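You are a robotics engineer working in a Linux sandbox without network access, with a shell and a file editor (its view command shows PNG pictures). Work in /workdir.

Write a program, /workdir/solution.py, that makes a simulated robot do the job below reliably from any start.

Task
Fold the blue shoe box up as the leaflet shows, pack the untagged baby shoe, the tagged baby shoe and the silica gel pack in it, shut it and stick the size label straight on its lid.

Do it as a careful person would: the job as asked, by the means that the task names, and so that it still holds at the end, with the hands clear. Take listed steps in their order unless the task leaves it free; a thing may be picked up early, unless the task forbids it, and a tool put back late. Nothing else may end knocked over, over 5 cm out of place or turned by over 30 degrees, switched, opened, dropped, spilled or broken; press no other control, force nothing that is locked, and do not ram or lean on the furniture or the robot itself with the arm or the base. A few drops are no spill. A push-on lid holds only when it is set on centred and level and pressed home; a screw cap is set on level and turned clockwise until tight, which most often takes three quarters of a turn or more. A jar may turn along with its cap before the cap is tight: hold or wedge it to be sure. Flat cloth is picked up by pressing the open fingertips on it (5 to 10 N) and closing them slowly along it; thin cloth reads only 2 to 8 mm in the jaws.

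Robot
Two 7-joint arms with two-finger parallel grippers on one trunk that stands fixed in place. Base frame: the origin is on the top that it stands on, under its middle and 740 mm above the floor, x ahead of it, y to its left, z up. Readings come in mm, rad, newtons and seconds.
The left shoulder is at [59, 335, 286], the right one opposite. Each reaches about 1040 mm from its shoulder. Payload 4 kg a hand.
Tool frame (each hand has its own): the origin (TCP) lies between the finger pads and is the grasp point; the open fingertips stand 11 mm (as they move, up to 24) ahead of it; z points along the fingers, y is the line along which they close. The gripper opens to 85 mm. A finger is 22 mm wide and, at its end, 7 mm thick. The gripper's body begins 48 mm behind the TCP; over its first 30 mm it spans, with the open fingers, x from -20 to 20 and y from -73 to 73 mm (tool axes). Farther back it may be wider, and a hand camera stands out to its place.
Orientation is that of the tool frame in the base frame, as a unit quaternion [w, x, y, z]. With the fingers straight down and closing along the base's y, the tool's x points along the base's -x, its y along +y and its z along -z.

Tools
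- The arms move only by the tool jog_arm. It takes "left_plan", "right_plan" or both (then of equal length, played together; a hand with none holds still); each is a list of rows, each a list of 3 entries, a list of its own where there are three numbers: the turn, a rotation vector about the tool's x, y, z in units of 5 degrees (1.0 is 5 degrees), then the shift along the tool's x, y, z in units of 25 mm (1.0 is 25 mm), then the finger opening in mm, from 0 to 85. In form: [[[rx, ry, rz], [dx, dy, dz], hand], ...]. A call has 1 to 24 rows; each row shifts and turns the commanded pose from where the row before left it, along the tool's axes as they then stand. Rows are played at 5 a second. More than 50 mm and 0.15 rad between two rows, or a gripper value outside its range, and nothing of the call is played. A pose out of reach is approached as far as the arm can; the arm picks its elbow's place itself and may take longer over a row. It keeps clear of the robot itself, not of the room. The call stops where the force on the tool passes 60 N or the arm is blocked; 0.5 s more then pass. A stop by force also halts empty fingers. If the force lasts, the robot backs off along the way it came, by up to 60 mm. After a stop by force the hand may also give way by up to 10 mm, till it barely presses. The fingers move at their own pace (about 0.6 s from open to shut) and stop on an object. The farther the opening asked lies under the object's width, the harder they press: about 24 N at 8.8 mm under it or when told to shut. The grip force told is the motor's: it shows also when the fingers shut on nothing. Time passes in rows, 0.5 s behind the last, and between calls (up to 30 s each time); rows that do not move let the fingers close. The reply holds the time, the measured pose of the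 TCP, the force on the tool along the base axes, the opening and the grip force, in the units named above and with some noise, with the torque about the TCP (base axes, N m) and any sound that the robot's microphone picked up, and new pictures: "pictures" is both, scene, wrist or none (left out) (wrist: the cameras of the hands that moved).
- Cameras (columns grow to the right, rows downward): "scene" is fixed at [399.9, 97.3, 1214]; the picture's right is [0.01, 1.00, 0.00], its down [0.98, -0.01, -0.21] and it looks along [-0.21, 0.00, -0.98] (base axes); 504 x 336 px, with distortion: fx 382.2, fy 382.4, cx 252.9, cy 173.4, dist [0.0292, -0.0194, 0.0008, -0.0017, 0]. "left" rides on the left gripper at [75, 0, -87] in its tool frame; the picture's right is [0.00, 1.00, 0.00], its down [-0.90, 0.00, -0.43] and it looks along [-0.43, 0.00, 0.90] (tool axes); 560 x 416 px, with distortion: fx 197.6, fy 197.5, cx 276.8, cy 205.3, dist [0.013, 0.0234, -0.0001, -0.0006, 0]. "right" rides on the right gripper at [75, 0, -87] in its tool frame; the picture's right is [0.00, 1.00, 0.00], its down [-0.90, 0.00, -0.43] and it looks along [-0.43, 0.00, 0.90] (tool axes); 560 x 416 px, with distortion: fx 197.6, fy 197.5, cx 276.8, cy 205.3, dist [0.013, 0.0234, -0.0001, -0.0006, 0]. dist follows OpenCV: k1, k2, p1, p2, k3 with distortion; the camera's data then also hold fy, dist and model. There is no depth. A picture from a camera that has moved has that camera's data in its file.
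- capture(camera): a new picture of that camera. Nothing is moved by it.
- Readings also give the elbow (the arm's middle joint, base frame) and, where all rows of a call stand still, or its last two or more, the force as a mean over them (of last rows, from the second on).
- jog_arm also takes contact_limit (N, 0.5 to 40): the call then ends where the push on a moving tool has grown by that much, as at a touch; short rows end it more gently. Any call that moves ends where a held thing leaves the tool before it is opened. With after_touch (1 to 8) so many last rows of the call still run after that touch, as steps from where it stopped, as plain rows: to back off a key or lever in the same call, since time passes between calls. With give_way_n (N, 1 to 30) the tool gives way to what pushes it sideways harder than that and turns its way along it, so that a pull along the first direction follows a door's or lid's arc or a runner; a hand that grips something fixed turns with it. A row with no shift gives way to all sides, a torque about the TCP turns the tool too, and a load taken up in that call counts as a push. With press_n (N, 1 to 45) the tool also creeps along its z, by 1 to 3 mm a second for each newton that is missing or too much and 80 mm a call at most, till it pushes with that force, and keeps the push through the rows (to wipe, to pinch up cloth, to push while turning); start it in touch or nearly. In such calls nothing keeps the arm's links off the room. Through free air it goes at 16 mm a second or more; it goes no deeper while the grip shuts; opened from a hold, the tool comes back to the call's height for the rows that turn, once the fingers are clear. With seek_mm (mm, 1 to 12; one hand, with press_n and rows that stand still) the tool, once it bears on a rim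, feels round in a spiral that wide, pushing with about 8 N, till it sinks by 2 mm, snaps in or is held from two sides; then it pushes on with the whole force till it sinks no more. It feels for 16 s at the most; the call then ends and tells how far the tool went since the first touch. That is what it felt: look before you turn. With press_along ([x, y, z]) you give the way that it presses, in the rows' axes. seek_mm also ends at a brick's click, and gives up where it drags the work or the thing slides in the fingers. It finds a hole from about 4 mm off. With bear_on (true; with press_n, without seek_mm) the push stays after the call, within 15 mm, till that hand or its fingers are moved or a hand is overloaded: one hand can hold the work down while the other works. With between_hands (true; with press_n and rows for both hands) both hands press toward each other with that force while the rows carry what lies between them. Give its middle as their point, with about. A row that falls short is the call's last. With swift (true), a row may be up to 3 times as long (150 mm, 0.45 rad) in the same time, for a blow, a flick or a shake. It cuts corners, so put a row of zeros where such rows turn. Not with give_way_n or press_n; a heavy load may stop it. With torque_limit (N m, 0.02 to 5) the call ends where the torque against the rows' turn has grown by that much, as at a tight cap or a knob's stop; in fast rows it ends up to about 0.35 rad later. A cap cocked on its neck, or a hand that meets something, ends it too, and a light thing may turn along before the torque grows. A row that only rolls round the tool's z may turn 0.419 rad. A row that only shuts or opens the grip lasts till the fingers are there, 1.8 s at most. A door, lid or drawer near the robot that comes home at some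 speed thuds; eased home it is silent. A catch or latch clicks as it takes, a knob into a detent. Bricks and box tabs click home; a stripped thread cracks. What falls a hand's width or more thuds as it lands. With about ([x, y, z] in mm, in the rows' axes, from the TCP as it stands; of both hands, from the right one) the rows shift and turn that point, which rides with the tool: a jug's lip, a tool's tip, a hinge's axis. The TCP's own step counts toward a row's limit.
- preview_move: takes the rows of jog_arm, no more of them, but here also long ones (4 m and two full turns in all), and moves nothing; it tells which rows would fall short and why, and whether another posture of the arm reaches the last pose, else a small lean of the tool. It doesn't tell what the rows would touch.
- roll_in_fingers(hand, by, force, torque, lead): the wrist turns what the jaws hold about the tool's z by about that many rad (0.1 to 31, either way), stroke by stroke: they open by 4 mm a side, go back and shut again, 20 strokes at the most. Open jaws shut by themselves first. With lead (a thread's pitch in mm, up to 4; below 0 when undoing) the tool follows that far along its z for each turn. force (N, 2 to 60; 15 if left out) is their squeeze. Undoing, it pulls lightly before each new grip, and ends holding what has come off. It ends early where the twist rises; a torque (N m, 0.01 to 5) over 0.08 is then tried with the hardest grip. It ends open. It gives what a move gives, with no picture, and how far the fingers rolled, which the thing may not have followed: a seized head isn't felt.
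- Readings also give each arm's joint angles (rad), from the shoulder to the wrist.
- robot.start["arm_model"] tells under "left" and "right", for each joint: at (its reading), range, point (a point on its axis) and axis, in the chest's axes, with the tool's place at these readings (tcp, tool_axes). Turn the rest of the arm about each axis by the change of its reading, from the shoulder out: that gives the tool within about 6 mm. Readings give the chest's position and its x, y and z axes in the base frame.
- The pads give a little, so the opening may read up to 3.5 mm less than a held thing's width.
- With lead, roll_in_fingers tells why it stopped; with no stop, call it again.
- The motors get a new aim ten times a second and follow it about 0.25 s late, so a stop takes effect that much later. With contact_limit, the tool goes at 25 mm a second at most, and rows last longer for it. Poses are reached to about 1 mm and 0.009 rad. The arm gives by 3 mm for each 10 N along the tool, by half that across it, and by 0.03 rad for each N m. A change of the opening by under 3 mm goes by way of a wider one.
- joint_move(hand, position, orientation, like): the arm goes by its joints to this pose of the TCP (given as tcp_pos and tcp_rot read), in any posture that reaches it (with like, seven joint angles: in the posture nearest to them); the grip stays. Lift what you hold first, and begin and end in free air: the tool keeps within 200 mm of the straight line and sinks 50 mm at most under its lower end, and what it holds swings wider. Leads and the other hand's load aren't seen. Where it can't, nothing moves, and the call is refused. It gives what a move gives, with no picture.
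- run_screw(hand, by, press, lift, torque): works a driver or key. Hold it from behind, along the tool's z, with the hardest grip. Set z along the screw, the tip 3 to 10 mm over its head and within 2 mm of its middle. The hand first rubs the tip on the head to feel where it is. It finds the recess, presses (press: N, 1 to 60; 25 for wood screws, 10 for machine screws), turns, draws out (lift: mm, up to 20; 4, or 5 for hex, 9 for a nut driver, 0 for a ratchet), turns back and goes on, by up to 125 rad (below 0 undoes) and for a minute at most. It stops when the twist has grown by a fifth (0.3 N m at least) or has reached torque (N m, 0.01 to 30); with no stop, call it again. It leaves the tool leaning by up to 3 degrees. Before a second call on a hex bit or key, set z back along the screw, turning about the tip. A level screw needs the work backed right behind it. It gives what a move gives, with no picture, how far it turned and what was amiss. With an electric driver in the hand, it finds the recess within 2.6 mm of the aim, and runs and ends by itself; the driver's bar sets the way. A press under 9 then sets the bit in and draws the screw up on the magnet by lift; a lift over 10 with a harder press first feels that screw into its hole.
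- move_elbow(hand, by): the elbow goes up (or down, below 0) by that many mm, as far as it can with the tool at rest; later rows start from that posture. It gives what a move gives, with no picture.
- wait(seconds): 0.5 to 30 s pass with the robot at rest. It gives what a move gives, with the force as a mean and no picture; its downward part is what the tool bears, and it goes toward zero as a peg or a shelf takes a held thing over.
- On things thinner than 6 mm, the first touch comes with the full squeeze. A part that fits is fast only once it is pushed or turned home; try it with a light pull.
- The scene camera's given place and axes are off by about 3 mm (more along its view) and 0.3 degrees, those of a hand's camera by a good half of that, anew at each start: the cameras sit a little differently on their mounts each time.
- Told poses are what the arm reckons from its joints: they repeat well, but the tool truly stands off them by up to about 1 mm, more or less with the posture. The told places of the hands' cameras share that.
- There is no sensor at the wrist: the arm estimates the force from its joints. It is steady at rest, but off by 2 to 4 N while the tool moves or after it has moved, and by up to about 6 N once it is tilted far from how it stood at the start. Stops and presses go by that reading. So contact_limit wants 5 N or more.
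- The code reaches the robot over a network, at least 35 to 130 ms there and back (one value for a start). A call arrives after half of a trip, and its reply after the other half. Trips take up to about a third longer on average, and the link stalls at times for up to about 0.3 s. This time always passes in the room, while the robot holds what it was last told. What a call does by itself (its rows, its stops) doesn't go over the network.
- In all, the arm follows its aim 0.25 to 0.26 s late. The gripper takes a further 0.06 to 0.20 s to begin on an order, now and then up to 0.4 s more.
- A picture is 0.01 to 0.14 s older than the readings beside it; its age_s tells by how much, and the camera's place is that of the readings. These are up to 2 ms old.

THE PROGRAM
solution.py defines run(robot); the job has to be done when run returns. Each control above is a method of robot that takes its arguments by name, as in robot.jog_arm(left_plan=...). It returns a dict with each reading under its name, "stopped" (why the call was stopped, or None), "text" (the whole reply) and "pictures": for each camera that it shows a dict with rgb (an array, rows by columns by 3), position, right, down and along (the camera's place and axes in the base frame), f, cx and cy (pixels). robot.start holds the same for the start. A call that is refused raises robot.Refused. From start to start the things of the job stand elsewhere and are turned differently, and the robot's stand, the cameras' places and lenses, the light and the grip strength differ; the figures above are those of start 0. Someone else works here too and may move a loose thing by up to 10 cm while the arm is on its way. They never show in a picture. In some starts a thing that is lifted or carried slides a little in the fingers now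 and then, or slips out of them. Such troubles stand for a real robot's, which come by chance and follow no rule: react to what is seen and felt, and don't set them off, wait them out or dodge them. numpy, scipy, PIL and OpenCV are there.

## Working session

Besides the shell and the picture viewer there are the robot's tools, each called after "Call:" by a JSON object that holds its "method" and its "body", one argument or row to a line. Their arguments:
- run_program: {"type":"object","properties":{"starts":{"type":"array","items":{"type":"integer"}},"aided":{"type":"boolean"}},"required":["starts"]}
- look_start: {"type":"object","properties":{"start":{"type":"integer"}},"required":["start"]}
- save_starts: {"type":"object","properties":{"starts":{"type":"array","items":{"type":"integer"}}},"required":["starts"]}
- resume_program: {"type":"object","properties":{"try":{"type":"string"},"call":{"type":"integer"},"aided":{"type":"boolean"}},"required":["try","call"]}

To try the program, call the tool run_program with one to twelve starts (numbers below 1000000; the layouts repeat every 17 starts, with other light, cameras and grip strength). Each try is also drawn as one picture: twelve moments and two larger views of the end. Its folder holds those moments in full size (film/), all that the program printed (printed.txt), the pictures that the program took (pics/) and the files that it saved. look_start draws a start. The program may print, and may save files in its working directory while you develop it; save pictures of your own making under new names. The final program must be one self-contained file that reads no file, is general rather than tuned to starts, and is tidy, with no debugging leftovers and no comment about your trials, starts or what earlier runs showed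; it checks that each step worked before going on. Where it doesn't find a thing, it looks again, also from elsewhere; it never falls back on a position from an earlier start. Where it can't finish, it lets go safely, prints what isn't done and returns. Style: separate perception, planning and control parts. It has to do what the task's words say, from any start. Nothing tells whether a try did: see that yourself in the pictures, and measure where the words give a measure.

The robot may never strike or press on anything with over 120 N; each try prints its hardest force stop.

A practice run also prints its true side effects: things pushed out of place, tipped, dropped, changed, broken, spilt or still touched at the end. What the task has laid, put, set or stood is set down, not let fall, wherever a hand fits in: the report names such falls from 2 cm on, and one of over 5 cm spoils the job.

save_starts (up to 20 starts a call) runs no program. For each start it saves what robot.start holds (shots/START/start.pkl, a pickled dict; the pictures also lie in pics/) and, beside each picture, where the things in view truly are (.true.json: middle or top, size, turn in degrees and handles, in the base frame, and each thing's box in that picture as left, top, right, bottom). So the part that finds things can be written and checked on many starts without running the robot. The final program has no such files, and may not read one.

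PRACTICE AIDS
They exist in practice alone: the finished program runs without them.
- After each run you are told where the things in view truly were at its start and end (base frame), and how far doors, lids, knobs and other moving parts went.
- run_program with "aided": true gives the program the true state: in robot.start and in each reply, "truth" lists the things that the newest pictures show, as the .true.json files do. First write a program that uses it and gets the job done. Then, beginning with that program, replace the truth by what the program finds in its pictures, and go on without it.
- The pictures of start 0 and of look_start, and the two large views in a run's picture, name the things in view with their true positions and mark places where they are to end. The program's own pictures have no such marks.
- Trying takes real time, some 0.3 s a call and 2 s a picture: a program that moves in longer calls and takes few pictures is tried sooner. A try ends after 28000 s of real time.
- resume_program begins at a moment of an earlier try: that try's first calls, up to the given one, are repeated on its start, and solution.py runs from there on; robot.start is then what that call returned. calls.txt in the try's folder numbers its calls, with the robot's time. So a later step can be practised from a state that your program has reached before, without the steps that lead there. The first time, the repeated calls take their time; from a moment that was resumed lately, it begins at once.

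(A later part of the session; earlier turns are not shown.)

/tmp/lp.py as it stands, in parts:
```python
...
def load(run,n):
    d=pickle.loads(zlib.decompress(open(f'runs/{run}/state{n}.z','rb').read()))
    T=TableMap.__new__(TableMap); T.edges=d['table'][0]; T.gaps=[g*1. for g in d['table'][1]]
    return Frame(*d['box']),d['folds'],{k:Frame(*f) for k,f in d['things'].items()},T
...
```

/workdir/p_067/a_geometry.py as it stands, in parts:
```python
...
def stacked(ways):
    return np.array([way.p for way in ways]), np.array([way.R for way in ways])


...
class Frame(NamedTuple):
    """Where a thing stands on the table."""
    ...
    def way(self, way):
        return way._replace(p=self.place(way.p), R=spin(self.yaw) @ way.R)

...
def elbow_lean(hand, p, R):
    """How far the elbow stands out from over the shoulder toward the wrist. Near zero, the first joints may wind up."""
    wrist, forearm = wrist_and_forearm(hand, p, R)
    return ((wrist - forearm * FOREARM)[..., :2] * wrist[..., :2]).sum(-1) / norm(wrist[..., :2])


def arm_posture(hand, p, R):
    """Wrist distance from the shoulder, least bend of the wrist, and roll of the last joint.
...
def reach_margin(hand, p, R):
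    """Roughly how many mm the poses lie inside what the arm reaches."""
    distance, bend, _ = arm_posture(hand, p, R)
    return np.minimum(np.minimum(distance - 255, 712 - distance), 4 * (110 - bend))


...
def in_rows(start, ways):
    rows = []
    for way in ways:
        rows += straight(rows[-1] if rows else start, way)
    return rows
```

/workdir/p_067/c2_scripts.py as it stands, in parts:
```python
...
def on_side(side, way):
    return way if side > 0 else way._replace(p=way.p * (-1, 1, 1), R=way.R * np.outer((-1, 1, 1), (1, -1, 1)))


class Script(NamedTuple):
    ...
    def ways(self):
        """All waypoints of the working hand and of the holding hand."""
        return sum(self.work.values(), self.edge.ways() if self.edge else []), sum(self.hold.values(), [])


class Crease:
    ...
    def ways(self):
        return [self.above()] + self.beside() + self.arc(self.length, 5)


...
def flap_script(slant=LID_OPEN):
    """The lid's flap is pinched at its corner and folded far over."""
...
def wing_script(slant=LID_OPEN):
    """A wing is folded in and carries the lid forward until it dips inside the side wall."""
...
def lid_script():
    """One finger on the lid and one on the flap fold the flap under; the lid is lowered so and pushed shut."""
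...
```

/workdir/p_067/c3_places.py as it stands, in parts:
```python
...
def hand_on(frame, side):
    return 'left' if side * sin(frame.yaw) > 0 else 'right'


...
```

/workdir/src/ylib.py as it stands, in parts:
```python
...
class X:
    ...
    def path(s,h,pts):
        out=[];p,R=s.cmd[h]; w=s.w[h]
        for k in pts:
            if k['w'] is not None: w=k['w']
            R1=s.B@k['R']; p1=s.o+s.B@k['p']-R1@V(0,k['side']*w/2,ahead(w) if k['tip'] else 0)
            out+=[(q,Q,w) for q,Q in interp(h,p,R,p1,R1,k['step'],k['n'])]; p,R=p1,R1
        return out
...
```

```bash
cd /workdir; grep -v "^   ? " runs/067_start69/log.txt | awk '/== 5/{f=1} f' | cut -c1-250; ls runs | grep -E "_start(1|18|35|52|69|86)$"
```

```text
== 5 set the box ready for packing call 184 t392
 185 t394 finish_folding 8 l e[-0.6  0.1  0.3] F[ 1.  1. -0.] w29.6 r47
 186 t395 finish_folding 2 r e[ 1.3  0.3 -0.4] F[-1.  0.  1.] w9.6 r26
  LOOK#59 finish_folding moved[2.8 2.  0.1] err[ 0.2 -0.5  0. ] q0.97 n276 0.5s front=89/- back=85/- rfe=90/90 rbe=90/- ro=90/90 rt=90/86 ri=90/93 lfe=89/90 lbe=90/90 lo=89/90 lt=91/82 li=90/98 
  PLAN choose_place (-1, array([ 310., -250.,  130.])) 3s
 190 t403 slide_box> 18 l [400. 600. 330.] r-17 j0.6/1.0 el98
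 191 t406 slide_box 12 r e[ 1.4 -0.1 -0.5] F[1. 0. 1.] w9.6 r48
 192 t408 finish_folding 5 r e[ 1.1 -0.6  0.4] F[ 2. -0. -1.] w30.4 r43
 193 t413 view_box> 19 l [ 230. -108.  241.] r-25 j0.1/0.1 el10 r [ 436. -353.  241.] r51 j0.1/0.2 el12
  LOOK#61 finish_folding moved[3.  0.1 0.1] err[-1.1 -1.6  0.1] q0.94 n477 0.6s front=91/- back=84/- lid?=0/- rfe=90/90 rbe=91/- ro=88/90 rt=89/86 ri=90/93 lfe=90/90 lbe=90/- lo=90/90 lt=90/81 li=90/- 
  PLAN choose_packing (1, {'untagged shoe': -1, 'tagged shoe': 1, 'silica gel pack': 0}) 1s
== 6 pack the untagged shoe call 195 t413
 196 t421 come_to> 22 r [ 751. -488.  152.] r-80 j0.1/0.5 el45 l [400. 600. 330.] r-17 j0.6/1.0 el99
  SEE#63 untagged shoe True (array([ 801.8, -418. ,  -27. ]), array([-0.6, -1.4, -1. ])) ([803.0, -417.0, 31.0], -26.0, 0)
 198 t424 come_to> 1 r [ 748. -489.  152.] r-79 j0.1/0.5 el48 l [400. 600. 330.] r-17 j0.6/1.0 el99
 199 t424 pick_up 2 r e[ 1.  -0.6  0.5] F[1. 1. 1.] w22.4 r-77
  NEAR#64 untagged shoe q0.59 n64 [-0.8  4.7  1.3] [0.6 1.4 1. ]
 201 t427 pick_up 6 r e[ 1.5 -0.2 -0.2] F[2. 1. 2.] w22.4 r-77
 202 t430 pick_up 6 r e[ 0.8 -0.2  0.6] F[ 2.  0. -1.] w7.2 r-79
 203 t433 carry_over_slot> 13 r [ 351. -281.  162.] r-19 j0.3/0.4 el50
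  LOOK#65 pack moved[ 1.2  2.2 -0. ] err[0.1 0.6 0.1] q0.99 n221 0.4s front=90/90 back=84/- rfe=90/- rbe=90/- ro=91/- rt=90/- ri=90/- lfe=90/90 lbe=90/90 lo=89/90 lt=90/81 li=90/98 
 206 t435 set_down 3 r e[0.3 0.4 0.2] F[ 2.  0. -0.] w7.2 r-17
 207 t439 set_down 7 r e[0.5 0.5 0.2] F[1. 0. 1.] w7.2 r-8
 208 t441 set_down 8 r e[0.4 0.3 0.4] F[ 2.  1. -1.] w18.0 r-19
  PACKED#67 untagged shoe True [-0.7  0.4 -0.1]
  INBOX untag [-20.4 -25.9 -90. ] z[3.0, 65.0] tilt0
== 7 pack the tagged shoe call 209 t441
 210 t446 come_to> 21 r [ 617. -655.  166.] r133 j-0.0/-0.1 el12 l [400. 600. 330.] r-17 j0.6/1.0 el99
  SEE#68 tagged shoe True (array([ 642.5, -679.1, -162.2]), array([-1.4,  0.5,  1.8])) ([641.0, -679.0, 31.0], -164.0, 0)
 212 t448 come_to> 1 r [ 618. -656.  166.] r136 j-0.0/-0.1 el14 l [400. 600. 330.] r-17 j0.6/1.0 el99
 213 t449 pick_up 2 r e[0.6 0.2 1.6] F[3. 1. 1.] w22.0 r136
  NEAR#69 tagged shoe q0.83 n96 [ 0.6 -0.5 -1.8] [ 1.4 -0.5 -1.8]
 215 t452 pick_up 5 r e[0.9 0.5 0.2] F[0. 0. 2.] w22.0 r136
 216 t454 pick_up 6 r e[ 0.6 -0.2  1. ] F[ 1.  1. -0.] w7.6 r136
   ! 217 ['stopped in row 13 (right hand): the held thing left the tool; the commanded pose is now the measured one']
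 217 t457 carry_over_slot> 21 r [ 505. -412.  127.] r48 j0.2/0.3 el39
  TROUBLE Slipped('the thing slipped out of the fingers') ['pack', 'carry_over_slot', '<lambda>', '_', 'play']
  state#70 {'lt': 81, 'front': 90, 'li': 98, 'back': 84, 'rt': 86, 'lo': 90}
 221 t464 let_go 13 r e[-1.4  0.3 -0.8] F[ 1.  2. -1.] w52.8 r44
 222 t467 come_to> 11 r [ 618. -656.  166.] r138 j-0.0/-0.0 el9 l [400. 600. 330.] r-17 j0.6/1.0 el99
  SEE#73 tagged shoe False False ([566.0, -533.0, 31.0], 150.0, 0)
 224 t469 close_view> 4 r [ 606. -679.  161.] r131 j-0.0/-0.0 el10 l [400. 600. 330.] r-17 j0.6/1.0 el99
  SEE#74 tagged shoe False False ([566.0, -533.0, 31.0], 150.0, 0)
 226 t472 close_view> 4 r [ 565. -533.  166.] r114 j0.0/0.1 el7 l [400. 600. 330.] r-17 j0.6/1.0 el99
  SEE#75 tagged shoe True (array([ 566.9, -533.3,  149.9]), array([-0.9, -0.2, -0.1])) ([566.0, -533.0, 31.0], 150.0, 0)
 228 t474 come_to> 4 r [ 568. -500.  166.] r84 j0.1/0.2 el24 l [400. 600. 330.] r-17 j0.6/1.0 el99
  SEE#76 tagged shoe True (array([ 567.1, -533.7,  151.1]), array([-1.3,  0.1,  1.1])) ([566.0, -533.0, 31.0], 150.0, 0)
 230 t475 come_to> 1 r [ 567. -500.  166.] r85 j0.1/0.2 el23 l [400. 600. 330.] r-17 j0.6/1.0 el99
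 231 t476 pick_up 2 r e[-0.9  0.3 -1.7] F[1. 1. 1.] w22.0 r86
  NEAR#77 tagged shoe q0.87 n100 [ 0.3  0.  -1. ] [ 1.3 -0.1 -1.1]
 233 t479 pick_up 5 r e[-0.9  0.6 -2.3] F[0. 0. 1.] w22.0 r87
 234 t481 pick_up 6 r e[-1.4  0.3 -2. ] F[ 1.  1. -0.] w7.6 r87
 235 t485 carry_over_slot> 15 r [ 329. -294.  161.] r-41 j0.8/0.9 el59
  LOOK#78 pack moved[-0.8  0.2 -0.2] err[-0.7  0.8 -0.1] q0.97 n226 0.4s front=89/- back=85/84 rfe=90/- rbe=90/- ro=91/- rt=90/- ri=90/- lfe=90/- lbe=90/90 lo=90/90 lt=90/81 li=90/98 
 238 t487 set_down 3 r e[-1.6  1.  -1.1] F[1. 1. 2.] w7.6 r-37
 239 t491 set_down 7 r e[-0.9  1.3 -0.9] F[ 1. -0.  1.] w7.6 r-15
 240 t494 set_down 9 r e[-1.8  0.4 -1. ] F[ 0.  1. -1.] w18.4 r-47
  PACKED#80 tagged shoe True [-1.8 -3.   2.1]
  INBOX untag [-20.2 -28.7 -90. ] z[3.0, 65.0] tilt0 tagge [-24.6  29.8 -88. ] z[3.0, 65.0] tilt0
== 8 pack the silica gel pack call 241 t494
 242 t496 come_to> 6 r [ 476. -451.  135.] r14 j0.3/0.5 el86 l [400. 600. 330.] r-17 j0.6/1.0 el99
  SEE#81 silica gel pack True (array([ 443.4, -439.4,   70. ]), array([-0.3, -0.8,  0. ])) ([444.0, -440.0, 13.0], -110.0, 0)
 244 t498 come_to> 1 r [ 475. -451.  135.] r14 j0.3/0.5 el86 l [400. 600. 330.] r-17 j0.6/1.0 el99
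 245 t499 pick_up 2 r e[-1.3  0.2 -2. ] F[-0.  0.  1.] w62.4 r17
  NEAR#82 silica gel pack q1.00 n54 [-0.3 -0.   0.1] [-0.3 -0.8 -0. ]
 247 t502 pick_up 6 r e[-1.4  1.2 -1. ] F[1. 1. 2.] w62.4 r19
 248 t504 pick_up 6 r e[-0.8  0.6 -1.1] F[ 1.  1. -1.] w40.0 r18
 249 t507 carry_over_slot> 13 r [ 267. -199.  138.] r-37 j0.5/0.6 el44
  LOOK#83 pack moved[-0.1 -0.2  0.2] err[-0.8  0.6  0.1] q0.93 n104 0.4s front=90/- back=85/- rfe=90/90 rbe=90/90 ro=89/90 rt=90/86 ri=90/93 lfe=90/- lbe=90/- lo=90/- lt=90/- li=90/- 
 252 t509 set_down 3 r e[-1.   0.7 -0. ] F[1. 0. 2.] w40.0 r-33
 253 t513 set_down 7 r e[-0.8  0.9 -0.6] F[1. 1. 1.] w40.0 r-8
 254 t515 set_down 8 r e[-2.1  1.  -0.6] F[ 1.  0. -0.] w48.0 r-40
  PACKED#85 silica gel pack True [-1.5 -1.5 -0.1]
  INBOX untag [-20.2 -28.7 -90. ] z[3.0, 65.0] tilt0 tagge [-24.6  29.8 -88. ] z[3.0, 65.0] tilt0 silic [66.7  0.2 90. ] z[3.0, 28.0] tilt0
== 9 shut the box call 255 t515
 257 t519 fold_flap> 12 r [ 406. -301.  142.] r32 j0.2/0.4 el55
 260 t529 fold_flap> 36 l [ 143. -202.  321.] r-95 j-0.2/-0.2 el26
  LOOK#86 fold_flap moved[-0.8 -1.1 -0. ] err[-1.6 -0.5  0. ] q0.94 n384 0.4s front=89/90 back=85/- rfe=90/- rbe=90/- ro=89/- rt=90/- ri=90/- lfe=90/90 lbe=90/90 lo=90/90 lt=89/81 li=90/98 
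 263 t532 fold_flap 7 r e[-1.2  0.8 -1.4] F[1. 1. 2.] w9.6 r32
 264 t536 fold_flap 8 l e[1.6 0.8 0.8] F[ 1.  0. -0.] w3.2 r-89
 266 t545 fold_flap 32 l e[ 1.1  0.4 -0.2] F[-2.  2.  1.] w30.0 r-97
 267 t547 fold_flap 5 r e[-0.6 -0.2  0.1] F[-0.  1.  0.] w23.2 r31
 268 t552 shut_lid> 12 r [ 361. -447.  235.] r2 j0.5/0.7 el85 l [ 121. -162.  235.] r-107 j-0.5/-0.7 el87
  LOOK#88 shut_lid moved[-2.2  0.4 -0.1] err[-1.6 -0.6 -0. ] q0.94 n337 0.3s front=89/- back=81/- flap?=48/55 rfe=90/- rbe=90/90 ro=89/- rt=90/86 ri=90/- lfe=90/- lbe=90/90 lo=93/90 lt=90/80 li=90/- 
 271 t556 shut_lid 8 r e[-1.5 -0.  -0.6] F[1. 1. 1.] w2.8 r5 l e[1.7 0.7 0.4] F[1. 1. 1.] w2.8 r-102
  TIGHT shut_lid  left reach 135 at 13/23 [ 237. -195.  176.] [577.  62.  87.] roll 174 at 4
   ! 272 ['left hand out of reach, approached as far as the arm can: row 11 (row 11: joint 7 at its end (1 is at the shoulder); short by 6.0 mm and 0.105 rad)']
 272 t559 shut_lid 23 r e[0. 0. 0.] F[ 1.  1. -0.] w3.2 r31 l e[0. 0. 0.] F[-2. -0.  2.] w3.2 r-175
  TROUBLE OutOfReach('a pose was out of reach of the right hand') ['shut', 'shut_lid', 'both', 'move', '<lambda>', '_', 'play']
  state#90 {'lw': 76, 'lt': 80, 'rbe': 90, 'rw': 70, 'flap': 55, 'lbe': 90, 'li': 100, 'rt': 86, 'lo': 90}
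 276 t566 let_go 13 l e[ 2.4  1.2 -1.2] F[-1.  1. -0.] w56.0 r-175
 277 t572 let_go 13 r e[0.4 1.  0.1] F[ 0.  1. -1.] w56.0 r29
054_start1
055_start1
062_start18
063_start18
064_start18
064_start35
065_start18
066_start18
067_start52
067_start69
```

```bash
cd /workdir; sed -n 130,260p p/c2_scripts.py; cat p/c1_room.py
```

```text
def ears_script(back_ear_out, low=16):
    """Both ears of a side are pushed far in, so that they stay across the end of the floor."""
    def tips(u, v, z, out, forward, **pace):
        return tips_at((u, v, z), lean(FRONT, forward) @ lean(OUT, out) @ UPRIGHT, 0, **pace)

    def behind_ear(angle, z=low, radius=42, gap=15):
        return tips(105 + radius * cos(angle) + gap * sin(angle), -67.5 + radius * sin(angle) - gap * cos(angle), z,
                    25, -8 * max(0, angle - 60) / 90)

    def astride(u, v, width, z=46, **pace):
        """The jaws astride the front wall, the outer finger at (u, v)."""
        return Crease((u, 0), FRONT, 0, OUT).finger(-v, z, 0, width, **pace)

    if back_ear_out:
        behind = [(200, 0, 110, 30, 0), (195, 45, 40, 47, 0), (195, 92, 24, 47, 0), (158, 90, 22, 47, 0),
                  (157, 70, 22, 47, 0), (155, 50, 22, 47, 0), (148, 32, 22, 45, 8), (132, 20, 24, 35, 14),
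                  (112, 16, 28, 25, 18), (90, 20, 32, 20, 22)]
    else:
        behind = [(190, 5, 110, 15, 20), (170, 38, 26, 15, 20), (150, 30, 24, 15, 20), (132, 20, 24, 15, 20),
                  (112, 16, 28, 15, 20), (90, 20, 32, 15, 22)]
    return Script({
        'start': [tips(*behind[0])],
        'back': [*(tips(*place) for place in behind[1:]), tips(74, 32, 36, 15, 24), tips(66, 44, 38, 15, 25),
                 tips(65, 47, 38, 15, 25, rows=5), tips(80, 15, 45, 15, 22), tips(90, 0, 95, 15, 15),
                 tips(170, -70, 120, 20, 0), behind_ear(-40, 110, 50, 30)],
        'front': [behind_ear(-40, 110, 50, 30), behind_ear(-40, low, 50, 30),
                  *map(behind_ear, (*range(-30, 121, 15), 105, 90, 75, 60)), behind_ear(60, 100, gap=28),
                  astride(165, -84, 58, 110)],
        'squeeze': [astride(165, -84, 58), astride(108, -84, 58, step=12), astride(106, -68.5, 45, rows=2),
                    astride(72, -68.5, 45, step=12), astride(72, -68.5, 30), astride(72, -68.5, 16, rows=4)],
        'leave': [astride(72, -68.5, 30), astride(72, -68.5, 45, rows=2), astride(104, -68.5, 45, step=12),
                  astride(130, -78, 54, step=12), astride(134, -78, 54, 120)]})


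def side_wall_script():
    """The side panel is raised by its inner wall, which is then rolled in over the ears and squeezed flat."""
    inner, middle = Crease((186.5, -5), OUT, 79, FRONT), Crease((0, -5), OUT, 0, FRONT)

    def carried(angle, width=0, **pace):
        tilt, grip = 10 * (angle - 20) / 68, 56 - 3 * (angle - 20) / 68
        return middle.jaws(108 + 81.8 * cos(angle + 1) - grip * sin(tilt), 1.5 + 81.8 * sin(angle + 1) + grip * cos(tilt),
                           width, -tilt, **pace)

    def pushing(u, z, tilt, width, **pace):
        return middle.finger(u, z, tilt, width, which=-1, **pace)

    return Script({
        'pinch': [inner.finger(80, 6, 20, step=20), inner.finger(67, 7, 20), inner.finger(45, 30, 20, step=12),
                  inner.finger(22, 52, 15, step=15), inner.finger(3, 62, 5), carried(20, 20, rows=2), carried(20, rows=3)],
        'raise': [*map(carried, (28, 36, 45, 54, 63, 72, 80, 86, 89, 89, 89))],
        'let go': [carried(89, 40, rows=2), inner.jaws(-60, 135, 60), inner.jaws(-30, 130, 60), inner.jaws(0, 120, 60),
                   inner.jaws(10, 175, 60), inner.jaws(70, 170, 0, 15)],
        'tip in': [pushing(235, 95, 15, 0), pushing(175, 95, 15, 0, step=20), pushing(135, 105, 15, 0, step=15),
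                   pushing(105, 110, 12, 0, step=15), pushing(84, 104, 8, 0, step=12), pushing(70, 92, 0, 0, step=12),
                   pushing(66, 82, -8, 0, rows=3)],
        'straddle': [*(pushing(66, 82, -8, width) for width in range(6, 73, 6)), pushing(66, 80, 0, 72),
                     pushing(66, 78, 8, 72)],
        'roll': [pushing(*place) for place in ((66, 78, 12, 62), (66, 77, 12, 53), (66, 76, 12, 45), (66, 72, 10, 44),
                                               (66, 66, 8, 44), (67, 60, 6, 43))],
        'flatten': [pushing(*place) for place in ((69, 54, 4, 41), (72, 48, 2, 38), (76, 43, 0, 34), (80, 39, 0, 30),
                                                  (85, 36, 0, 25), (90, 34, 0, 20), (95, 33, 0, 15))]},
        edge=Crease((186.5, 20), OUT, 79, FRONT))


def latch_press(width, depth):
    """With the jaws set to this width, press the wall's top down with the palm."""
    return [wall_grip(36, 13.5, rows=2), wall_grip(36, width, rows=3), wall_grip(depth, width, step=8),
            wall_grip(depth, width)]


LID_CREASE = vec(0, 66.5 + 75.5 * cos(85), 1.5 + 75.5 * sin(85))     # with the back wall at 85 degrees
LID_OPEN = -5                               # the open lid's usual lean toward the front, from the vertical


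def flap_script(slant=LID_OPEN):
    """The lid's flap is pinched at its corner and folded far over."""
    def held(fold, width=0, **pace):
        turn = lean(FRONT, slant + fold)
        corner = LID_CREASE + lean(FRONT, slant) @ (0, 0, 129) + turn @ (60, 0, 36)
        return tips_at(corner, turn @ lean(OUT, 45) @ down(OUT), 0, **pace)._replace(width=width)

    def wall(z, width, **pace):
        return tips_at((-WALL_MIDDLE, -2 - (z - 54) * 0.47, z), lean(FRONT, 25) @ UPRIGHT, width, **pace)

    return Script({'start': [held(0, 50).drawn_back(90)], 'pinch': [held(0, 50, step=20), held(0, rows=3)],
                   'fold': [*map(held, (*range(8, 105, 8), *[108] * 6))],
                   'leave': [*map(held, (96, 84, 72, 60)), held(58, 30, rows=3), held(58, 30).drawn_back(80)]},
                  {'start': [wall(120, 23)], 'pinch': [wall(54, 23, step=20), wall(54, 0, rows=3)],
                   'leave': [wall(54, 23, rows=3), wall(120, 23)]})


def wing_script(slant=LID_OPEN):
    """A wing is folded in and carries the lid forward until it dips inside the side wall."""
    def held(lid, fold, width=0, **pace):
        tip = lean(FRONT, lid)
        turn = tip @ spin(-fold)
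        return tips_at(LID_CREASE + tip @ (97, 0, 0) + turn @ (54, 0, 72), turn @ lean(OUT, 22) @ down(OUT), 0,
                       **pace)._replace(width=width)

    loose = held(40, 92, 20, rows=3)
    aside = loose.drawn_back(55).shifted((70, 0, 30))
    return Script({'start': [held(slant, 0, 40).drawn_back(70)],
                   'pinch': [held(slant, 0, 40, step=20), held(slant, 0, rows=4)],
                   'fold': [held(slant, fold) for fold in (*range(7, 92, 7), 97, 97)],
                   'lower': [held(lid, np.interp(lid, [30, 42], [96, 92])) for lid in (*np.arange(slant + 8, 27, 7), 30, 35, 40)],
                   'leave': [loose, loose.drawn_back(45), aside._replace(R=lean(FRONT, 40) @ spin(-92) @ lean(OUT, 5) @ down(OUT))]})


def lid_script():
    """One finger on the lid and one on the flap fold the flap under; the lid is lowered so and pushed shut."""
    def astride(lid, fold, width=None, tilt=None, **pace):
        crease = Crease((20, 0), BACK, 0, OUT)
        _, v, z = LID_CREASE + lean(FRONT, lid) @ (0, 1.5, 129 - 47)
        return crease.finger(v, z, 90 - lid - fold / 2 if tilt is None else -tilt,
                             94 * cos(fold / 2) + 3 * sin(fold / 2) if width is None else width, **pace)

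    def on_lid(z, **pace):
        return tips_at((0, -45, z), UPRIGHT, 85, **pace)

    return Script({'start': [tips_at((170, -40, 290), lean(FRONT, 10) @ down(-20), 85), astride(41, 57, 85).drawn_back(70)],
                   'take': [astride(41, 57, 85).drawn_back(1, step=15)],
                   'fold': [*(astride(42, fold) for fold in (62, 68, 75, 82, 90)),
                            *(astride(44, fold) for fold in (98, 106, 113, 120, 125, 125))],
                   'lower': [astride(lid, 125) for lid in (48, 52, 56, 59, 62, 64)],
                   'tuck': [astride(lid, 0, width, tilt, rows=rows) for lid, width, tilt, rows in (
                       (66, 49, 30, 1), (67.5, 52, 25, 2), (68.5, 56, 20, 1), (69, 62, 17, 2), (70, 74, 16, 1), (71, 85, 16, 3))],
                   'again': [astride(lid, 0, 85, tilt) for lid, tilt in ((64, 10), (56, 0), (48, -10), (44, -15))],
                   'push': [astride(lid, 0, 85, 16) for lid in (74, 77, 80, 84, 88, 90, 92, 92)],
                   'leave': [astride(90, 0, 85, 16).drawn_back(60), on_lid(140)],
                   'press': [on_lid(84), on_lid(72, step=4), on_lid(72, rows=8), on_lid(100, step=10), on_lid(160)]})

# ======================================================================================
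# Planning: free space and routes
# ======================================================================================

class Solids:
    """Things to keep clear of."""

    def __init__(self, blocks=(), rods=(), clutter=None):
        self.blocks = list(blocks)          # (middle, axes, half sizes)
        self.rods = list(rods)              # (one end, other end, radius)
        self.clutter = clutter              # a TableMap, or None

    def __add__(self, more):
        return Solids(self.blocks + more.blocks, self.rods + more.rods, self.clutter or more.clutter)

    def distance(self, points):
        nearest = np.full(len(points), 1e3) if self.clutter is None else self.clutter.to_clutter(points)
        for middle, axes, half in self.blocks:
            beyond = np.abs((points - middle) @ axes) - half
            nearest = np.minimum(nearest, norm(np.maximum(beyond, 0)) + np.minimum(beyond.max(1), 0))
        for one, two, radius in self.rods:
            share = np.clip((points - one) @ (two - one) / max(1., (two - one) @ (two - one)), 0, 1)
            nearest = np.minimum(nearest, norm(points - one - share[:, None] * (two - one)) - radius)
        return nearest

    def clearance(self, middles, radii=0.):
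        return (self.distance(middles) - radii).min()


STAND = Solids([(vec(-19, 0, 99), np.eye(3), vec(81, 25, 9))], STAND_RODS)
TABLE_TOP = Solids([(vec(0, 0, -500), np.eye(3), vec(3000, 3000, 500))])


def thing_solids(name, frame):
    return Solids([(frame.place(middle), spin(frame.yaw), vec(*size) / 2) for middle, size in thing_blocks(name)])


def box_solids(frame, folds):
    blocks = []
    for name, (R, shift) in panel_poses(folds).items():
        low, high = np.min(PANELS[name][3], 0), np.max(PANELS[name][3], 0)
        blocks.append((frame.place(R @ vec(*(low + high) / 2, CARD / 2) + shift), spin(frame.yaw) @ R,
                       vec(*(high - low), CARD) / 2))
    return Solids(blocks)


def arm_solids(hand, way, elbow=None):
    return Solids(rods=[(middle, middle, radius) for middle, radius in zip(*whole_arm(hand, way, elbow))])


def box_cloud(states):
    """Points on the box's outlines, for each of these sets of crease angles."""
    points = [outline + (np.roll(outline, -1, 0) - outline) * share for folds in states
              for outline in panel_outlines(folds).values() for share in np.arange(8) / 8]
    return thinned(np.vstack(points))[0]


def thinned(points, radii=None):
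    """Keep one point in each small cell."""
    radii = np.zeros(len(points)) if radii is None else radii
    _, keep = np.unique(np.round(np.column_stack([points / 12, radii / 6])), axis=0, return_index=True)
    return points[keep], radii[keep]


def tilt_and_yaw(R):
    """An orientation as a turn about a level axis after a turn about the vertical."""
    axis = np.cross([0, 0, 1], -R[:, 2])
    tilt = axis / max(norm(axis), 1e-9) * math.atan2(norm(axis), -R[2, 2])
    camera = Rotation.from_rotvec(-tilt).apply(R[:, 0])
    return tilt, math.degrees(math.atan2(camera[1], camera[0]))


def swing_round(hand, start, goal, bulge, long_way):
    """Rows that take the wrist round the shoulder from one waypoint to another, turning the hand."""
    (tilt0, yaw0), (tilt1, yaw1) = tilt_and_yaw(start.R), tilt_and_yaw(goal.R)
    turn = wrap(yaw1 - yaw0)
    turn -= math.copysign(360, turn) * long_way
    wrists = [way.p - WRIST_TO_TCP * way.R[:, 2] - SHOULDER[hand] for way in (start, goal)]
    radius = [norm(wrist[:2]) for wrist in wrists]
    heading = [math.degrees(math.atan2(wrist[1], wrist[0])) for wrist in wrists]

    def at(share):
        R = Rotation.from_rotvec(tilt0 + (tilt1 - tilt0) * share).as_matrix() @ down(yaw0 + turn * share)
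        out = np.interp(share, [0, 1], radius) + bulge * sin(180 * share)
        p = SHOULDER[hand] + spin(np.interp(share, [0, 1], heading))[:, 0] * out + WRIST_TO_TCP * R[:, 2]
        return Way(vec(p[0], p[1], start.p[2] + (goal.p[2] - start.p[2]) * share), R, goal.width)

    probe = [at(share) for share in np.linspace(0, 1, 17)]
    effort = np.cumsum([0] + [max(norm(b.p - a.p) / 42, Rotation.from_matrix(a.R.T @ b.R).magnitude() / 0.135, 1e-6)
                              for a, b in zip(probe, probe[1:])])
    shares = np.interp(np.linspace(0, effort[-1], math.ceil(effort[-1]) + 1), effort, np.linspace(0, 1, 17))
    return in_rows(start, [at(share).paced(49) for share in shares[1:]])


def routes(hand, start, roll, goal, solids, other_arm, load=None):
    """Cost and rows of some ways from start to goal, the shortest that is in reach and clear of the solids first.

    `load` holds the middles (tool frame) and radii of spheres round a carried thing, which is kept low.
    """
    def clearances(ways):
        middles, radii = arm_cloud(hand, ways)
        if load is not None:
            middles = np.vstack([middles] + [load[0] @ way.R.T + way.p for way in ways])
            radii = np.concatenate([radii] + [load[1]] * len(ways))
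        return vec(solids.clearance(middles, radii), other_arm.clearance(middles, radii))

    def reach(ways):
        p, R = stacked(ways)
        rolls = np.unwrap(np.append(roll, arm_posture(hand, p, R)[2]), period=360)
        return vec(reach_margin(hand, p, R).min(), elbow_lean(hand, p, R).min()), np.abs(rolls[1:]).max()

    room = np.min([(30, 75), clearances([start]) - 3, clearances([goal]) - 3], 0)
    wanted, unchecked, checked = np.minimum((0, 70), reach([start, goal])[0]), [], []
    for height, bulge in itertools.product((0, 160, 230, 300, 360, 440), (0, 110, 220, -90)):
        if 0 < height <= min(start.p[2], goal.p[2]):
            continue
        one, two = (way.shifted((0, 0, max(0, height - way.p[2]))) for way in (start, goal))
        for long_way in (False, True):
            path = in_rows(start, [one] * int(height > start.p[2])) + swing_round(hand, one, two, bulge, long_way)
            path += in_rows(two, [goal] * int(height > goal.p[2]))
            margins, most_roll = reach(path)
            cost = len(path) + np.maximum(0, wanted - margins) @ (2, 0.1) + 2 * max(0, most_roll - 170)
            unchecked.append((cost + (0 if load is None else max(0, height - 160) / 4), path))
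            if most_roll < 170:
                break
    for cost, path in sorted(unchecked, key=by_cost):
        while checked and checked[0][0] <= cost:
            yield checked.pop(0)
        checked = sorted(checked + [(cost + np.maximum(0, room - clearances(path)) @ (3, 1.2), path)], key=by_cost)
    yield from checked


def gap_between(paths):
    """How near the two arms come while the hands follow their paths together."""
    gaps = []
    for row in range(max(map(len, paths.values()))):
        (one, one_radii), (two, two_radii) = (whole_arm(hand, path[min(row, len(path) - 1)]) for hand, path in paths.items())
        gaps.append((norm(one[:, None] - two) - one_radii[:, None] - two_radii).min())
    return min(gaps)
```

```bash
cd /workdir; sed -n 215,340p p/a_geometry.py | grep -n "def arm_posture" -A48; cat /tmp/lp.py; grep -v "^   ? " runs/067_start52/log.txt | awk '/== 9/{f=1} f' | cut -c1-200 | head -30; grep -h "PLAN choose_place" runs/067_start{52,69}/log.txt
```

```text
94:def arm_posture(hand, p, R):
95-    """Wrist distance from the shoulder, least bend of the wrist, and roll of the last joint.
96-
97-    The roll is 0 where the camera faces the way the forearm points.
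98-    """
99-    wrist, forearm = wrist_and_forearm(hand, p, R)
100-    distance = norm(wrist)
101-    to_hand, to_forearm = (np.arccos(np.clip((wrist * axis).sum(-1) / distance, -1, 1)) for axis in (R[..., 2], forearm))
102-    roll = np.arctan2((forearm * R[..., 1]).sum(-1), (forearm * R[..., 0]).sum(-1))
103-    return distance, np.degrees(to_hand - to_forearm), np.degrees(roll)
104-
105-
106-def reach_margin(hand, p, R):
107-    """Roughly how many mm the poses lie inside what the arm reaches."""
108-    distance, bend, _ = arm_posture(hand, p, R)
109-    return np.minimum(np.minimum(distance - 255, 712 - distance), 4 * (110 - bend))
110-
111-
112-def straight(start, goal):
113-    """Waypoints, one to a row, on the straight way between two."""
114-    turn = Rotation.from_matrix(start.R.T @ goal.R).as_rotvec()
115-    rows = max(goal.rows, math.ceil(norm(goal.p - start.p) / goal.step), math.ceil(norm(turn) / 0.14))
116-    return [Way(start.p + (goal.p - start.p) * share, start.R @ Rotation.from_rotvec(turn * share).as_matrix(),
117-                goal.width) for share in np.arange(1, rows + 1) / rows]
118-
119-
120-def in_rows(start, ways):
121-    rows = []
122-    for way in ways:
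123-        rows += straight(rows[-1] if rows else start, way)
124-    return rows
125-
import sys,glob; sys.path.insert(0,"/workdir")
import os; os.chdir('/workdir')
from solution import *
def load(run,n):
    d=pickle.loads(zlib.decompress(open(f'runs/{run}/state{n}.z','rb').read()))
    T=TableMap.__new__(TableMap); T.edges=d['table'][0]; T.gaps=[g*1. for g in d['table'][1]]
    return Frame(*d['box']),d['folds'],{k:Frame(*f) for k,f in d['things'].items()},T
if __name__=='__main__':
  st={s:last_stretch(s) for s in (1,-1)}
  for run in sys.argv[1:]:
    box,folds,things,T=load(run,5); print(run,np.round(box))
    for s,P in ((1,Frame(310,250,50)),(1,Frame(295,125,80)),(-1,Frame(295,-125,100)),(-1,Frame(310,-250,130))):
        c=list(st[s].costs(P,T)); e={k[:5]:round(min(999,st[s].crowding(P,thing_solids(k,f),st[s].box))) for k,f in things.items()}
        tot=sum(c)+sum(e.values())+box.distance(P)/25
        if tot<400: print('  ',tuple(P),np.round(c).tolist(),{k:v for k,v in e.items() if v},'tot %.0f'%tot)
== 9 shut the box call 210 t454
 212 t458 fold_flap> 12 r [ 407. -301.  142.] r25 j0.1/0.2 el24
 215 t467 fold_flap> 36 l [ 144. -200.  321.] r-93 j-0.2/-0.3 el31
  LOOK#72 fold_flap moved[-1.   0.8 -0. ] err[-0.9  1.1 -0.3] q0.95 n484 0.5s front=91/90 back=80/- rfe=90/- rbe=87/- ro=90/- rt=90/- ri=90/- lfe=90/90 lbe=90/90 lo=90/90 lt=89/76 li=90/104 
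 218 t470 fold_flap 7 r e[ 1.7  0.7 -0.8] F[-1.  0.  0.] w9.6 r25
 219 t473 fold_flap 8 l e[ 0.2 -0.4  0.1] F[ 1.  3. -1.] w2.8 r-87
 221 t482 fold_flap 32 l e[ 1.1 -0.4 -1.9] F[ 1.  1. -1.] w30.0 r-98
 222 t484 fold_flap 5 r e[1.3 0.6 0.2] F[-0.  1.  1.] w23.2 r25
  TIGHT shut_lid travel left reach 47 at 0/14 [ 224. -145.  316.] [302. -18.  96.] roll 179 at 4
 223 t490 shut_lid> 14 r [ 359. -448.  235.] r-2 j0.4/0.5 el57 l [ 121. -162.  235.] r14 j0.8/1.2 el172
  LOOK#74 shut_lid moved[2.4 0.4 0.9] err[0.2 1.3 0.6] q0.89 n292 0.3s front=90/- back=82/- flap?=53/56 rfe=90/- rbe=90/90 ro=90/90 rt=90/84 ri=90/- lfe=90/- lbe=90/90 lo=92/- lt=90/75 li=90/- 
 226 t494 shut_lid 8 r e[ 1.   0.7 -1.3] F[-1.  1.  1.] w2.8 r1 l e[-0.4 -0.2 -0.8] F[ 0. -0. -1.] w2.8 r18
  TIGHT shut_lid  left reach 140 at 13/23 [ 232. -192.  176.] [572.  61.  87.] roll 176 at 4
 227 t499 shut_lid 23 r e[ 1.1 -0.5 -0.9] F[-1.  3.  0.] w2.8 r22 l e[0.1 0.2 0.6] F[ 4. -1.  3.] w2.8 r-145
 228 t501 shut_lid 7 r e[ 1.3  0.6 -1.5] F[ 0.  3. -1.] w20.0 r30
 229 t505 shut_lid 20 r e[ 0.6 -0.3 -0.4] F[ 0. -1.  4.] w84.8 r-22
 230 t508 shut_lid 8 l e[-0.1  1.  -2.6] F[ 1.  1. -1.] w20.0 r-137
 233 t515 set_backstop 18 l e[-0.4  1.1 -0.7] F[ 2.  4. -0.] w0.0 r-91
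 235 t522 shut_lid 27 r e[1.3 0.2 0.5] F[1. 3. 5.] w85.2 r-63
  LOOK#76 shut_lid moved[-0.2  0.1 -1.5] err[0.8 0.8 0.1] q0.99 n350 0.5s front=89/89 back=87/86 lid?=71/72 flap?=100/99 rfe=89/- rbe=88/90 rw=89/89 ro=90/- rt=90/84 ri=90/- lfe=90/90 lbe=90/- lw=89/8
 238 t527 shut_lid 22 r e[ 1.3 -0.1  0. ] F[-2.  0.  0.] w85.2 r19
 239 t530 shut_lid 4 l e[-1.4 -0.8 -1.4] F[1. 1. 1.] w0.0 r-91
 240 t533 view_box> 13 l [ 227. -105.  241.] r-81 j-0.6/-1.1 el165 r [ 429. -353.  241.] r9 j0.2/0.3 el17
  LOOK#78 shut_lid moved[-0.7 -0.5  0.2] err[0.  0.3 0.3] q0.99 n520 0.4s front=91/- back=86/- lid=88/94 flap=87/- rfe=86/90 rbe=89/90 rw=89/89 ro=90/90 rt=90/83 ri=90/96 lfe=90/90 lbe=85/- lw=89/89 l
 244 t535 shut_lid> 6 r [ 341. -220.  171.] r19 j-0.0/0.0 el3
 245 t540 shut_lid 18 r e[1.1 0.7 0.2] F[0. 0. 0.] w85.2 r20
 246 t542 view_box> 6 l [ 228. -105.  241.] r-43 j-0.5/-0.9 el126 r [ 430. -353.  241.] r9 j0.2/0.3 el20
  LOOK#80 shut_lid moved[ 0.4 -0.1 -0.1] err[0.4 0.2 0.2](old) q0.99 n553 0.4s front=91/- back=86/- lid?=93/96 flap=87/- rfe=86/90 rbe=90/90 rw=89/89 ro=90/90 rt=90/83 ri=90/97 lfe=90/- lbe=90/90 lw=8
  INBOX untag [-21.3 -34.2 -91. ] z[3.0, 65.0] tilt0 tagge [-20.1  29.2 -88. ] z[3.0, 65.0] tilt0 silic [68.5 -2.7 90. ] z[3.0, 28.0] tilt0
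== 10 stick the label on call 248 t542
  PLAN choose_place (-1, array([ 475., -175.,  120.])) 7s
  PLAN choose_place (-1, array([ 475., -175.,  120.])) 5s
  PLAN choose_place (1, array([ 475., -175.,  110.])) 0s
  PLAN choose_place (-1, array([ 310., -250.,  130.])) 3s
  PLAN choose_place (-1, array([ 475., -175.,  120.])) 7s
  PLAN choose_place (-1, array([ 475., -175.,  120.])) 6s
  PLAN choose_place (1, array([ 475., -175.,  110.])) 0s
  PLAN choose_place (-1, array([ 310., -250.,  130.])) 3s
```

```bash
cd /workdir; sed -n 280,318p p/a_geometry.py; cat > /tmp/w1.py <<'E'
import sys; sys.path.insert(0,'/tmp')
from lp import *
box,folds,things,T=load('067_start69',5); print(box,things)
def prof(P,side):
    for name,w,script in (('lid',side,lid_script()),('flap',-side,flap_script()),('wingA',side,wing_script()),('wingB',-side,wing_script())):
        run=[on_side(w,x) for x in script.ways()[0]]; run=in_rows(run[0],run); p,R=stacked([P.way(x) for x in run]); h=hand_on(P,w)
        d,b,r=arm_posture(h,p,R); print(name,h,'reach %.0f'%reach_margin(h,p,R).min(),'lean %.0f'%elbow_lean(h,p,R).min(),np.round(np.unwrap(r,period=360))[::3].astype(int).tolist())
for P,s in ((Frame(310,-250,130),-1),(Frame(295,-125,100),-1),(Frame(280,100,80),1)): print(P); prof(P,s)
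E
python /tmp/w1.py
```

```text
    along = wrist / distance
    cone = np.arccos(np.clip((FOREARM ** 2 + distance ** 2 - UPPER_ARM ** 2) / (2 * FOREARM * distance), -1, 1))
    up = vec(0, 0, 1) - along * along[..., 2:]
    return wrist, along * np.cos(cone) - up / norm(up)[..., None] * np.sin(cone)


def arm_cloud(hand, ways):
    """The spheres of a hand and its forearm at all these waypoints."""
    (middles, radii), (wrist, forearm) = hand_cloud(ways), wrist_and_forearm(hand, *stacked(ways))
    more = np.vstack([SHOULDER[hand] + wrist - forearm * back for back in (75, 150, 225, 300)])
    return np.vstack([middles, more]), np.append(radii, np.full(len(more), 48))


def whole_arm(hand, way, elbow=None):
    """Spheres round a whole arm. Where the elbow's place is only reckoned, they are larger toward it."""
    (middles, radii), (wrist, forearm) = hand_cloud([way]), wrist_and_forearm(hand, way.p, way.R)
    doubt, elbow = (30, wrist - forearm * FOREARM) if elbow is None else (5, elbow - SHOULDER[hand])
    shares = vec(0.25, 0.5, 0.75, 1)[:, None]
    more = SHOULDER[hand] + np.vstack([wrist + (elbow - wrist) * shares, elbow * shares])
    return np.vstack([middles, more]), np.concatenate([radii, *[48 + doubt * shares[:, 0]] * 2])


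def elbow_lean(hand, p, R):
    """How far the elbow stands out from over the shoulder toward the wrist. Near zero, the first joints may wind up."""
    wrist, forearm = wrist_and_forearm(hand, p, R)
    return ((wrist - forearm * FOREARM)[..., :2] * wrist[..., :2]).sum(-1) / norm(wrist[..., :2])


def arm_posture(hand, p, R):
    """Wrist distance from the shoulder, least bend of the wrist, and roll of the last joint.

    The roll is 0 where the camera faces the way the forearm points.
    """
    wrist, forearm = wrist_and_forearm(hand, p, R)
    distance = norm(wrist)
    to_hand, to_forearm = (np.arccos(np.clip((wrist * axis).sum(-1) / distance, -1, 1)) for axis in (R[..., 2], forearm))
    roll = np.arctan2((forearm * R[..., 1]).sum(-1), (forearm * R[..., 0]).sum(-1))
    return distance, np.degrees(to_hand - to_forearm), np.degrees(roll)

Frame(x=np.float64(473.1980211404839), y=np.float64(-174.5544535334524), yaw=np.float64(109.97377919068424)) {'untagged shoe': Frame(x=np.float64(804.7361483428125), y=np.float64(-416.86864790679545), yaw=np.float64(-26.717614464772225)), 'tagged shoe': Frame(x=np.float64(640.0), y=np.float64(-680.0), yaw=np.float64(-165.54676179838646)), 'silica gel pack': Frame(x=np.float64(444.7693876449507), y=np.float64(-439.3390627913075), yaw=np.float64(69.93112396102867)), 'size label': Frame(x=np.float64(184.99151274208612), y=np.float64(-47.07114362926124), yaw=np.float64(109.80457996581367))}
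Frame(x=310, y=-250, yaw=130)
lid right reach 2 lean -85 [-33, -38, -34, -28, -45, -63, -73, -75, -79, -81, -79, -77, -77, -72, -54, -68, -77, -78, -78, -71, -50, -27, -1, 18, 18, 18, 18, 18, 18]
flap left reach 27 lean 113 [-98, -94, -92, -85, 34, 77, 82, 88, 89, 89, 84, 81, 78, 79]
wingA right reach 5 lean 131 [-14, -13, -12, -10, -1, 8, 17, 26, 26, 20, 17, 15, 19]
wingB left reach 135 lean 154 [-123, -121, -120, -130, -171, -216, -247, -268, -279, -304, -323, -327, -323]
Frame(x=295, y=-125, yaw=100)
lid right reach 29 lean -48 [-69, -101, -150, -155, -138, -120, -110, -107, -103, -102, -104, -106, -106, -111, -129, -115, -105, -105, -105, -100, -82, -63, -43, -28, -28, -28, -28, -28, -28]
flap left reach 23 lean -140 [142, 119, 56, 78, 85, 90, 94, 99, 100, 100, 96, 93, 90, 93]
wingA right reach -10 lean -48 [-37, -36, -34, -33, -27, -22, -16, -9, -6, -2, -1, -3, -2]
wingB left reach 26 lean -61 [167, 167, 167, 141, 98, 78, 64, 51, 44, 32, 27, 27, 29]
Frame(x=280, y=100, yaw=80)
lid left reach 38 lean -41 [74, 109, 157, 162, 146, 126, 114, 111, 106, 104, 106, 109, 109, 116, 136, 120, 108, 108, 108, 103, 85, 67, 47, 32, 32, 32, 32, 32, 32]
flap right reach 3 lean -176 [-148, -131, -58, -79, -83, -87, -91, -95, -96, -96, -93, -89, -87, -90]
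wingA left reach -12 lean -76 [41, 40, 38, 36, 31, 26, 19, 13, 9, 4, 3, 5, 4]
wingB right reach 3 lean -94 [-170, -170, -171, -142, -96, -76, -62, -50, -43, -30, -24, -24, -25]
```

View /workdir/runs/067_start69/film.png

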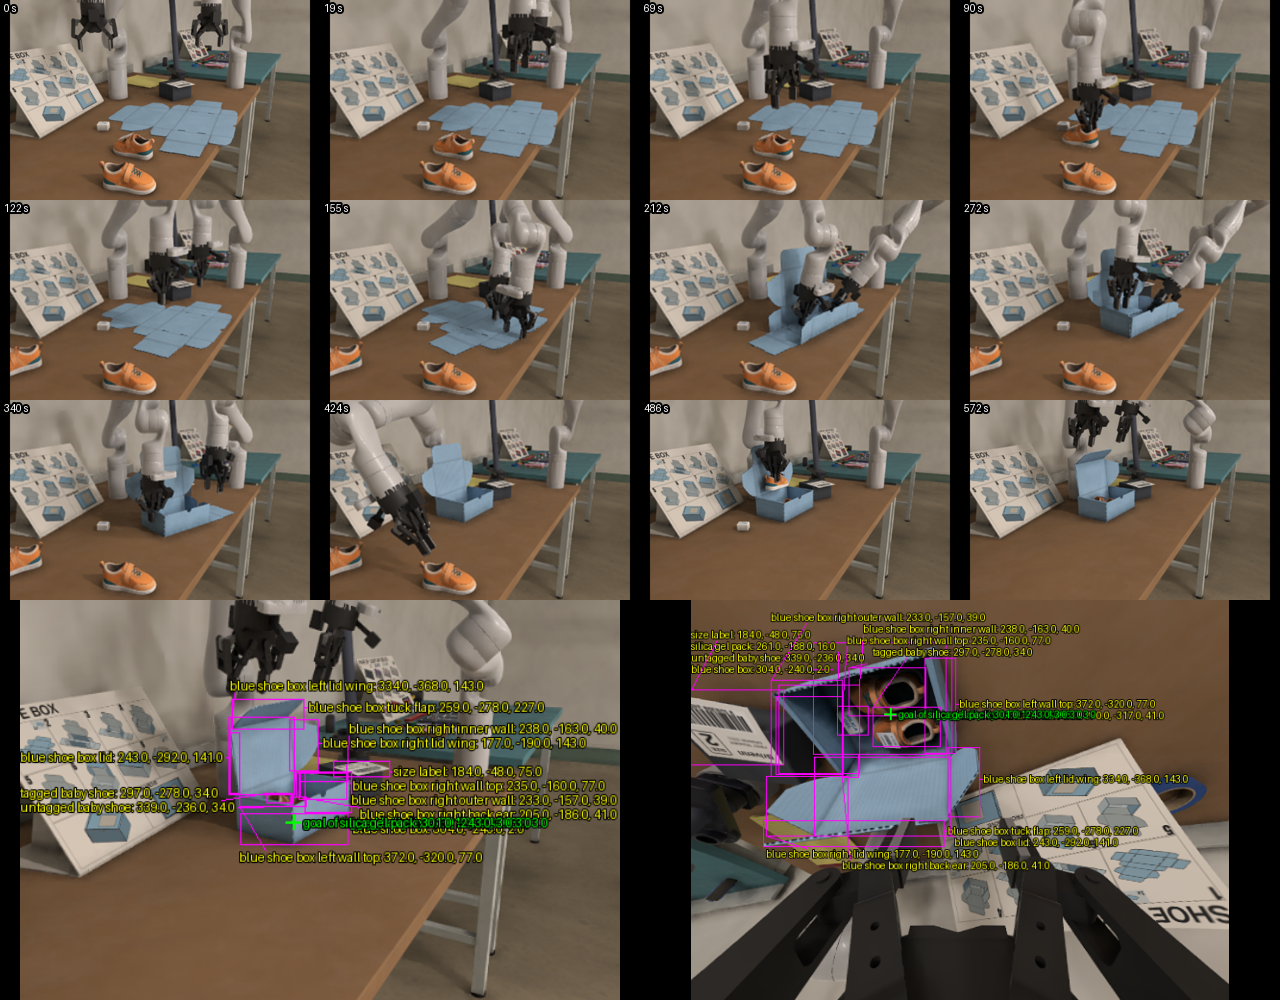

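```bash
cd /workdir; grep -n "arm_margin\|\.poses" p/*.py | cut -c1-220; sed -n 1,128p p/c2_scripts.py | grep -n "class Script" -A22
```

```text
p/c3_places.py:21:def arm_margin(hand, p, R):
p/c3_places.py:28:    return short(25, arm_margin(hand, *stacked(ways))) + 3 * short(clear, solids.clearance(*hand_cloud(ways)))
p/c3_places.py:48:        self.poses = {own: stacked(run) for own, run in ways.items()}
p/c3_places.py:57:        for own, (p, R) in self.poses.items():
p/c3_places.py:58:            margin = arm_margin(hand_on(frame, own), frame.place(p), spin(frame.yaw) @ R)
p/c4_handling.py:201:        return (short(40, arm_margin(hand, *stacked(placed))) + short(np.abs(rolls).max(), 150)
p/c4_handling.py:318:                        + short(25, arm_margin(hand, *stacked(ways + corners))) + short(60, elbow_lean(hand, *stacked(ways)).min()) / 4
18:class Script(NamedTuple):
19-    """Named runs of waypoints for the two hands, and the edge that the working hand lifts first."""
20-    work: dict
21-    hold: dict = {}
22-    edge: object = None
23-
24-    def ways(self):
25-        """All waypoints of the working hand and of the holding hand."""
26-        return sum(self.work.values(), self.edge.ways() if self.edge else []), sum(self.hold.values(), [])
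27-
28-
29-class Crease:
30-    """Places measured outward from a crease; the jaws close across it.
31-
32-    A flat panel is lifted by pushing the outer finger against its free edge and swinging it up by
33-    friction. It springs back part of the way, which leaves room for the finger to run under it.
34-    """
35-
36-    def __init__(self, point, azimuth, length, camera):
37-        self.point, self.azimuth, self.length, self.R = vec(*point, 0), azimuth, length, down(camera)
38-        self.out = spin(azimuth)[:, 0]
39-        self.outer = 1 if self.R[:, 1] @ self.out > 0 else -1
40-
```

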